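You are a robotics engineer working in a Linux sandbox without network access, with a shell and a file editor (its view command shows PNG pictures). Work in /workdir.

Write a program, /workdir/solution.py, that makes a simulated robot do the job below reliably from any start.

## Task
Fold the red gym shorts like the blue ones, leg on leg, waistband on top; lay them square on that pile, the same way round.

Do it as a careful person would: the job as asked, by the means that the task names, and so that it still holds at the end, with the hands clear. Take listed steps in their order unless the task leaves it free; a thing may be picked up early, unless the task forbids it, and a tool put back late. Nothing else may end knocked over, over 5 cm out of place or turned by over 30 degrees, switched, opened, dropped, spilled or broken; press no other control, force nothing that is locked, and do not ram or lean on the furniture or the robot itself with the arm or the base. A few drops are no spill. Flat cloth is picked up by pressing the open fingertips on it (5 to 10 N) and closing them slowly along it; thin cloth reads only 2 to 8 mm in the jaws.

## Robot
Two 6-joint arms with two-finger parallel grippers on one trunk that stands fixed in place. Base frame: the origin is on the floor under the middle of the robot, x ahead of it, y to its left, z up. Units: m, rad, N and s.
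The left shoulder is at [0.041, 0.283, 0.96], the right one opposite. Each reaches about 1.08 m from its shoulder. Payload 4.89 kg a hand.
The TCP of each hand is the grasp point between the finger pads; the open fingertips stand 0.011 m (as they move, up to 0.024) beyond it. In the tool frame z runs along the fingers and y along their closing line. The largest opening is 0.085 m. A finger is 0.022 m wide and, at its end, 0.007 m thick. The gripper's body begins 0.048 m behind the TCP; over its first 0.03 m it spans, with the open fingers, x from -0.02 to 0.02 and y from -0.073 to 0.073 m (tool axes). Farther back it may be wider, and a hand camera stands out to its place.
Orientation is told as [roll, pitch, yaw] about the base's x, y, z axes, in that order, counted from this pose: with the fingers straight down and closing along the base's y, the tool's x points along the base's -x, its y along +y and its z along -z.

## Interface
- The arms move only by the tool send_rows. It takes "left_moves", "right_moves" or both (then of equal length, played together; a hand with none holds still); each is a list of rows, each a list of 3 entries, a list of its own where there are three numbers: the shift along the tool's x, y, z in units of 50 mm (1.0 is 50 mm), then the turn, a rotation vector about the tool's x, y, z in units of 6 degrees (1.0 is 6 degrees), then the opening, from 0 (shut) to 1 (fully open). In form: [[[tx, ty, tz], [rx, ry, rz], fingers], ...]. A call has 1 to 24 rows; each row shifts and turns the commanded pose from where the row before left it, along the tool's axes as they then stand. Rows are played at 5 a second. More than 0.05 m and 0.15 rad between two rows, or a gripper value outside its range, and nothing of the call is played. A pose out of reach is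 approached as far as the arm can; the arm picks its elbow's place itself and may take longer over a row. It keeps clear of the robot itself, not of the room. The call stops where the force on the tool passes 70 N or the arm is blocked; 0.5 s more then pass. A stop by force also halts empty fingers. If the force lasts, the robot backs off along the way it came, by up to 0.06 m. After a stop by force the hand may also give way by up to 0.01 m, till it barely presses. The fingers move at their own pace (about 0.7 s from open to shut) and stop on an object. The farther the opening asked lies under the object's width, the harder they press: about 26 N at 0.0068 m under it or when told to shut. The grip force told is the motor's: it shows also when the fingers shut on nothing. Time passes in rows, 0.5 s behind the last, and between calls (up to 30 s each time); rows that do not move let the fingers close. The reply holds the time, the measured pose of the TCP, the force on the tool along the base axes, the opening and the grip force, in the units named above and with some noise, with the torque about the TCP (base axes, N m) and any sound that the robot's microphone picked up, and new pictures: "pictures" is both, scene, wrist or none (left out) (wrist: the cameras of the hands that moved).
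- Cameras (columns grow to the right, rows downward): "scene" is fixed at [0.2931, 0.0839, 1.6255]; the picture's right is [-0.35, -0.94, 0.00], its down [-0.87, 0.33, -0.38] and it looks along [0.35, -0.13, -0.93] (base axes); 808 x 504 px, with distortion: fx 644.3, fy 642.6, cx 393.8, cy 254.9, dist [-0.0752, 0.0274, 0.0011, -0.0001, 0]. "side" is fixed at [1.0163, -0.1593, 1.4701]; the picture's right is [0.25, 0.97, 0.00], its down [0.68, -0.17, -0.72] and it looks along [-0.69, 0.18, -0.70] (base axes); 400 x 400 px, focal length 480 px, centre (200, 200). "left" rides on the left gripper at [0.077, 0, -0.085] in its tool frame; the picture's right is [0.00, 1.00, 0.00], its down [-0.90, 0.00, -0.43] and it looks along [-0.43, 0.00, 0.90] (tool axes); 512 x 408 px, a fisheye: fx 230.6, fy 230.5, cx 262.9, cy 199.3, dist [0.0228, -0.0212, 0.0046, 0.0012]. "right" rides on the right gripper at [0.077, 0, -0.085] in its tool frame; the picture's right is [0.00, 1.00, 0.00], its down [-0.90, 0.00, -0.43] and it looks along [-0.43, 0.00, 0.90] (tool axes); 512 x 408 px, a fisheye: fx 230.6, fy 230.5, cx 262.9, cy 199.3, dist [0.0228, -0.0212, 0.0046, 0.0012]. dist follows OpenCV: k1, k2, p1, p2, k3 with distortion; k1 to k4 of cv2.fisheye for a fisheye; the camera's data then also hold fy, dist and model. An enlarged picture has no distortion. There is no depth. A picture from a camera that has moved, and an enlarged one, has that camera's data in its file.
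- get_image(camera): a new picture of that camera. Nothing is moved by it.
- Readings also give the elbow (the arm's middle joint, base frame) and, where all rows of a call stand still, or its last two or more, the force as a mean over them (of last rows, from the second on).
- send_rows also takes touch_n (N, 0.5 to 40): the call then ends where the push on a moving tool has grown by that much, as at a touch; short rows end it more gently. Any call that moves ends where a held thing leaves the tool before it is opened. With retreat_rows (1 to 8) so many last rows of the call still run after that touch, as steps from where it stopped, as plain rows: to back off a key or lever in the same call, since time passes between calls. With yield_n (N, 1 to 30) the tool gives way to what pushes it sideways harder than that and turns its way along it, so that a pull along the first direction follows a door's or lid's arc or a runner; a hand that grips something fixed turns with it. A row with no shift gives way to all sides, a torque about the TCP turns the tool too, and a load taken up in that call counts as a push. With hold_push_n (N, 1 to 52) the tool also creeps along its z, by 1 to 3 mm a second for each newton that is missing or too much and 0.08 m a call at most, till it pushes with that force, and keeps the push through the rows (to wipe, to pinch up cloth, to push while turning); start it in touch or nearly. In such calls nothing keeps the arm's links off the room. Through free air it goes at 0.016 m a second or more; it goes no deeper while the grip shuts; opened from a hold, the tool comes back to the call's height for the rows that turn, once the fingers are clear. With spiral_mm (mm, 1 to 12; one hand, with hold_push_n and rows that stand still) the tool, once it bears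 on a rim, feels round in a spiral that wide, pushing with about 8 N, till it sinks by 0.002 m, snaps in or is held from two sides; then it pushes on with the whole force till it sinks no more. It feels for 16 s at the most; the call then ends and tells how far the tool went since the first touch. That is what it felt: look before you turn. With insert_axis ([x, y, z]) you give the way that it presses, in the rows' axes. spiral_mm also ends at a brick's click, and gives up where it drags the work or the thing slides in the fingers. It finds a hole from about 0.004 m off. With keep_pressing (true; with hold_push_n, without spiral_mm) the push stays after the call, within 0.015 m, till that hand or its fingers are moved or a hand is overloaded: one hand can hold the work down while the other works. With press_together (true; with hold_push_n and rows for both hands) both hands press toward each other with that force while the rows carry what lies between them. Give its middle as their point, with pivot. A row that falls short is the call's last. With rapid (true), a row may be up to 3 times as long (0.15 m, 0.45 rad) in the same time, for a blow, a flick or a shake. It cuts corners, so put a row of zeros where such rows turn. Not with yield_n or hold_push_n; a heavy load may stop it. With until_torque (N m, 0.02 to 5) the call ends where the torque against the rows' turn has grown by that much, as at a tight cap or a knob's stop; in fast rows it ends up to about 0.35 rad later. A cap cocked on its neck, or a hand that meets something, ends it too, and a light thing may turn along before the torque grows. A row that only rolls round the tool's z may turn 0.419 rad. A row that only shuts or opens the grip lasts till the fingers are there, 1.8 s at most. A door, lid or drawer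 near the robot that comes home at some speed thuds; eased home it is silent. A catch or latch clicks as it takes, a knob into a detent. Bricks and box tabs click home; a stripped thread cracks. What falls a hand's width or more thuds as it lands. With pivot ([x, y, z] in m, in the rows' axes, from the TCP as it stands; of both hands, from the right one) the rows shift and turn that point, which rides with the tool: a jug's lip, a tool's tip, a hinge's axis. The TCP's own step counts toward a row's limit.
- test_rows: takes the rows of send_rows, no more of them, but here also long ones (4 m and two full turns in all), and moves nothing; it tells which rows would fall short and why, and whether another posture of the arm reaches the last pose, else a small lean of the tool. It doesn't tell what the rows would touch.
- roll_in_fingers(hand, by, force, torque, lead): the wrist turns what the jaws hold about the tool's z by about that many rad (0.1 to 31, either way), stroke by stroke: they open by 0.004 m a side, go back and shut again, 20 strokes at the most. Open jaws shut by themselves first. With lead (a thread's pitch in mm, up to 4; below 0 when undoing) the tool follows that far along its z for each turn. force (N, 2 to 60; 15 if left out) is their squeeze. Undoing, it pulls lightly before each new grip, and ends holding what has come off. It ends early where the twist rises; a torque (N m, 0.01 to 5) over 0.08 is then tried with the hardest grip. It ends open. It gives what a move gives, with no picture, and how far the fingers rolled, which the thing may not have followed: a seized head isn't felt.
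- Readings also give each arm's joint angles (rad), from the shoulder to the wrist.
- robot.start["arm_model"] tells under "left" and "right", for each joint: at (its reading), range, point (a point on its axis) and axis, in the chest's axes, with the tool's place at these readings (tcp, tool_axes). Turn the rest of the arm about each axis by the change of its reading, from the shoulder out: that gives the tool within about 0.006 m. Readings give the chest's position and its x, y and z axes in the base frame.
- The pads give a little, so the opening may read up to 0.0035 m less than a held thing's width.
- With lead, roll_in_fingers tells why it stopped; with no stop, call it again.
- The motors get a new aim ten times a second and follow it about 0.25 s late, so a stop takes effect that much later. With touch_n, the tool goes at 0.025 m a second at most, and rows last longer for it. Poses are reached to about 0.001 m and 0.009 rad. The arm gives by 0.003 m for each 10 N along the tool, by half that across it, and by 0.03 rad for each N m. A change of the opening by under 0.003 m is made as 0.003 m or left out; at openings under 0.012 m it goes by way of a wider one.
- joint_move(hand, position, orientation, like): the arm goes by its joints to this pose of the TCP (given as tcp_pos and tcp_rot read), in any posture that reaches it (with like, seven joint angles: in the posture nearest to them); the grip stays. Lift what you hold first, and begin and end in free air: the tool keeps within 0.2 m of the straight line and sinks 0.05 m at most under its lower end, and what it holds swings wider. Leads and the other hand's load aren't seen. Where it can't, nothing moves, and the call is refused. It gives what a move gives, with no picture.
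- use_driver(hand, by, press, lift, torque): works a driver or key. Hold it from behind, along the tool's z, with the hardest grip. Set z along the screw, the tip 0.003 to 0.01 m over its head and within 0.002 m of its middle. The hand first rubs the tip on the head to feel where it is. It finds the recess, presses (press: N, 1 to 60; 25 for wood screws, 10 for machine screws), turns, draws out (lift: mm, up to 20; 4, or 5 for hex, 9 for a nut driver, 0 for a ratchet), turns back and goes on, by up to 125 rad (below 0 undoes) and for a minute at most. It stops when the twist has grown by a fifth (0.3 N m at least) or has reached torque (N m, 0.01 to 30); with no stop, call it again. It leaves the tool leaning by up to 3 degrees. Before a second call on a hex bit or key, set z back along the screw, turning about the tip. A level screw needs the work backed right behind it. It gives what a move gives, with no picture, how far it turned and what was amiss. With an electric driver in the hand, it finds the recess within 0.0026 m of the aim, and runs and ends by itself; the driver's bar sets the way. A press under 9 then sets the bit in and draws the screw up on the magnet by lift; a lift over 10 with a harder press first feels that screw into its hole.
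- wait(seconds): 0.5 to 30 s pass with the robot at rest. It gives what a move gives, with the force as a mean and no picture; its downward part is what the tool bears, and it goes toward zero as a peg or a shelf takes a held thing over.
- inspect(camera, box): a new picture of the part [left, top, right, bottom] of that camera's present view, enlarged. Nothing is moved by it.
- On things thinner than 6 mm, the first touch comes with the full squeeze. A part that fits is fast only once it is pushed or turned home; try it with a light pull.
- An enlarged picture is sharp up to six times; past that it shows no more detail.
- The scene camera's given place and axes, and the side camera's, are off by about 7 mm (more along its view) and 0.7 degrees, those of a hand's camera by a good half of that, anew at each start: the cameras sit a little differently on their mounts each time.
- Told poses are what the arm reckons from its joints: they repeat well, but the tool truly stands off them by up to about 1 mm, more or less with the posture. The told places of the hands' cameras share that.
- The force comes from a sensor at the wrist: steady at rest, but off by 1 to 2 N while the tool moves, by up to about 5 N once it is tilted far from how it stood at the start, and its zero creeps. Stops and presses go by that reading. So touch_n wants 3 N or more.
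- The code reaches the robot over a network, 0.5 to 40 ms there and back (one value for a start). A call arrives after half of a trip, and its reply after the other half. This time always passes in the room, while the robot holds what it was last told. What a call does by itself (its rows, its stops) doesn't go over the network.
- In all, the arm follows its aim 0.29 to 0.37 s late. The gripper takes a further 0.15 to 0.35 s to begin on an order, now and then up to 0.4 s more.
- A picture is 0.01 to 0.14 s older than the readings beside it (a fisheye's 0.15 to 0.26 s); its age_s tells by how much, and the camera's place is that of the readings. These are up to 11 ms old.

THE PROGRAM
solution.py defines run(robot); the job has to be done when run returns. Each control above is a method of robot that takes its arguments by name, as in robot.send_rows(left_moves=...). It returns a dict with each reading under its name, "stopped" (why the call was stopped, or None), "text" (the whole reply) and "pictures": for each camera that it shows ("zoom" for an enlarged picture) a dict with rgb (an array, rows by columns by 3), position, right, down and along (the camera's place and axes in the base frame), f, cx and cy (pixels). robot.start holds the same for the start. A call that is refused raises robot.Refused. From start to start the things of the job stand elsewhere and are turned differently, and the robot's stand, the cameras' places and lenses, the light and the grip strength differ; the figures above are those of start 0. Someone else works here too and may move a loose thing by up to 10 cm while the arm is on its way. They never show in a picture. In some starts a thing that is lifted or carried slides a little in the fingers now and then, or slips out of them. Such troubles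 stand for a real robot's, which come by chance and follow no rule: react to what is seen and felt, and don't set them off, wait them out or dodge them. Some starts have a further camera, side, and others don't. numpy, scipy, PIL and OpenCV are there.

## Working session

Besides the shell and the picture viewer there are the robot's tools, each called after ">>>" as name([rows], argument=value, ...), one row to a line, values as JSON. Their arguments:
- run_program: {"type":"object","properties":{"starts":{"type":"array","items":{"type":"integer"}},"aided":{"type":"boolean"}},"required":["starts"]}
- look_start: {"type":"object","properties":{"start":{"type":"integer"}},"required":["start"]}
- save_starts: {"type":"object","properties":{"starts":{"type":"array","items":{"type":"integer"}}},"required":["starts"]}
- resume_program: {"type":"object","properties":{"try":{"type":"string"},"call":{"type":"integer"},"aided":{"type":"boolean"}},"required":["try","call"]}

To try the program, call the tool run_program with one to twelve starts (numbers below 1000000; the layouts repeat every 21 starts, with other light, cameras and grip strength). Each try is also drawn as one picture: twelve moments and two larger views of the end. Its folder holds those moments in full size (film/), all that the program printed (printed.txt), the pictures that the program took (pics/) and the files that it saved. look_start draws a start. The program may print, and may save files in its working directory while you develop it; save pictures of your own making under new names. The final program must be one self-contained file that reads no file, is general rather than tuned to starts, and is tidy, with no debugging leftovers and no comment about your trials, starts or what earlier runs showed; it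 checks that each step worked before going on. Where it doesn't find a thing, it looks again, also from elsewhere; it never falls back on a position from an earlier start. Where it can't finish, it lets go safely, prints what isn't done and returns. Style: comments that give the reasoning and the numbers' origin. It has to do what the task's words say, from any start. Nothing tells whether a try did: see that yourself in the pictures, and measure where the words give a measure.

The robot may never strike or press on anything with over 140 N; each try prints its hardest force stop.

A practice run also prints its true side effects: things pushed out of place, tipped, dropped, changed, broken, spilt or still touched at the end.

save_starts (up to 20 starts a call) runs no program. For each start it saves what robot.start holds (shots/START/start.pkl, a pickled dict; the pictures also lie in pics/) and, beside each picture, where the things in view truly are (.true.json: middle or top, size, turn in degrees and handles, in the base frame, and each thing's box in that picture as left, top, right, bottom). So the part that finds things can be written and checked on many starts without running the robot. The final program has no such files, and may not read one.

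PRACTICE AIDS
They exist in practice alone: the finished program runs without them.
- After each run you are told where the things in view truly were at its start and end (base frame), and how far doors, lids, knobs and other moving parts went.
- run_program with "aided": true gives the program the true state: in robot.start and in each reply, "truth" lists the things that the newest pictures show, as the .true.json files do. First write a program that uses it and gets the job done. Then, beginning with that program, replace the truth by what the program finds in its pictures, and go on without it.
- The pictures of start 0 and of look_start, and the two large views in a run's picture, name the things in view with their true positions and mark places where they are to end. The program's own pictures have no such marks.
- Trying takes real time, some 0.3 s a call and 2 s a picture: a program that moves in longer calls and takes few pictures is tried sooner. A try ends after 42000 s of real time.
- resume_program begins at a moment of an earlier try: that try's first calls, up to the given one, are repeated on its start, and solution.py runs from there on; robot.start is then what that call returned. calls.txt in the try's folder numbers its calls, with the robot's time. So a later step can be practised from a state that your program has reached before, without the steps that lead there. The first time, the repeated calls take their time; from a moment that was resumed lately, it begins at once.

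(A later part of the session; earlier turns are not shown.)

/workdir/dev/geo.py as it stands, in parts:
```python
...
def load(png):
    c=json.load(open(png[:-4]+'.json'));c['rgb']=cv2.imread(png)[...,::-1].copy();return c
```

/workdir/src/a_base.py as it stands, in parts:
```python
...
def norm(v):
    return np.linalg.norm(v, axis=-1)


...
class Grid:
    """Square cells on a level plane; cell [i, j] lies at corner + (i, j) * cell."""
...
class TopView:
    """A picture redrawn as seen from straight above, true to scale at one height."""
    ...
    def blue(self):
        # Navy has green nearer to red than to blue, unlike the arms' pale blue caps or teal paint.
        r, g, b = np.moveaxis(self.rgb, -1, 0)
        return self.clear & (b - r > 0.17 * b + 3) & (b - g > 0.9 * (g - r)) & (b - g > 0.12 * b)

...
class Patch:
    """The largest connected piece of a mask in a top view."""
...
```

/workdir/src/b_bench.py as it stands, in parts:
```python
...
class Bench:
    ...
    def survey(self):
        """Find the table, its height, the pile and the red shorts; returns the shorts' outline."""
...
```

View /workdir/start0/pics/000_left.png

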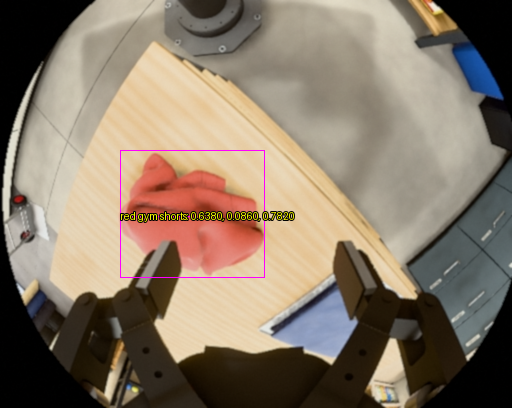

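```bash
cd /workdir && cat > dev/t2.py <<'E'
import pickle,glob,json
exec(open('/workdir/src/a_base.py').read())
ims=[]
for k in (8,5,11,1,17,20):
    S=pickle.load(open(f'runs/007_start{k}/survey.pkl','rb'))
    best=None
    T=[]
    for f in glob.glob(f'shots/{k}/pics/*.true.json'):
        j=json.load(open(f)); j=j if isinstance(j,list) else j.get('things',j)
        T+=[t for t in j if 'red' not in t['name'] and t['name'] not in [u['name'] for u in T]]
    print(k,[{a:b for a,b in t.items() if a!='box'} for t in T])
    for s in S:
        for h,c in s['pictures'].items():
            if 'dist' not in c or h=='scene': continue
            v=TopView(c,Grid((0.8,0),(0.65,1.2),0.01),0.786);p=Patch(v,v.blue())
            if p.area>0.03:
                sc=norm(p.middle-c['position'][:2])+(0 if p.whole else 1)
                if best is None or sc<best[0]: best=(sc,c,p.middle)
    v=TopView(best[1],Grid(best[2],0.25,0.001),0.786)
    ims.append(np.clip(255*(v.rgb/255)**0.6,0,255).astype(np.uint8)[::-1,::-1,::-1])
cv2.imwrite('pics/a.png',np.vstack([np.hstack(ims[:3]),np.hstack(ims[3:])]))
E
python dev/t2.py
```

```text
8 [{'name': 'folded blue shorts', 'centre': [0.628, 0.555, 0.778], 'size': [0.317, 0.278, 0.016], 'yaw': 87.0, 'tilt': 0, 'foot_top_z': [0.77, 0.786]}, {'name': 'folded blue shorts', 'centre': [0.638, 0.556, 0.762], 'size': [0.317, 0.278, 0.016], 'yaw': 85.0, 'tilt': 0, 'foot_top_z': [0.751, 0.772]}, {'name': 'linen tray', 'centre': [0.625, 0.552, 0.756], 'size': [0.35, 0.32, 0.012], 'yaw': 86.0, 'tilt': 0, 'foot_top_z': [0.75, 0.762]}]
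5 [{'name': 'folded blue shorts', 'centre': [0.649, 0.07, 0.778], 'size': [0.317, 0.278, 0.016], 'yaw': 83.0, 'tilt': 0, 'foot_top_z': [0.77, 0.786]}, {'name': 'folded blue shorts', 'centre': [0.659, 0.071, 0.762], 'size': [0.317, 0.278, 0.016], 'yaw': 82.0, 'tilt': 0, 'foot_top_z': [0.751, 0.772]}, {'name': 'linen tray', 'centre': [0.646, 0.067, 0.756], 'size': [0.35, 0.32, 0.012], 'yaw': 83.0, 'tilt': 0, 'foot_top_z': [0.75, 0.762]}]
11 [{'name': 'folded blue shorts', 'centre': [0.513, 0.535, 0.778], 'size': [0.317, 0.278, 0.016], 'yaw': 92.0, 'tilt': 0, 'foot_top_z': [0.77, 0.786]}, {'name': 'folded blue shorts', 'centre': [0.524, 0.535, 0.762], 'size': [0.317, 0.278, 0.016], 'yaw': 90.0, 'tilt': 0, 'foot_top_z': [0.751, 0.772]}]
1 [{'name': 'folded blue shorts', 'centre': [0.653, 0.165, 0.778], 'size': [0.317, 0.278, 0.016], 'yaw': 99.0, 'tilt': 0, 'foot_top_z': [0.77, 0.786]}, {'name': 'folded blue shorts', 'centre': [0.662, 0.17, 0.762], 'size': [0.317, 0.278, 0.016], 'yaw': 97.0, 'tilt': 0, 'foot_top_z': [0.751, 0.772]}, {'name': 'linen tray', 'centre': [0.651, 0.161, 0.756], 'size': [0.35, 0.32, 0.012], 'yaw': 98.0, 'tilt': 0, 'foot_top_z': [0.75, 0.762]}]
17 [{'name': 'folded blue shorts', 'centre': [0.625, 0.213, 0.778], 'size': [0.317, 0.278, 0.016], 'yaw': 101.0, 'tilt': 0, 'foot_top_z': [0.77, 0.786]}, {'name': 'folded blue shorts', 'centre': [0.633, 0.215, 0.762], 'size': [0.317, 0.278, 0.016], 'yaw': 99.0, 'tilt': 0, 'foot_top_z': [0.751, 0.772]}, {'name': 'linen tray', 'centre': [0.623, 0.209, 0.756], 'size': [0.35, 0.32, 0.012], 'yaw': 100.0, 'tilt': 0, 'foot_top_z': [0.75, 0.762]}]
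20 []
```

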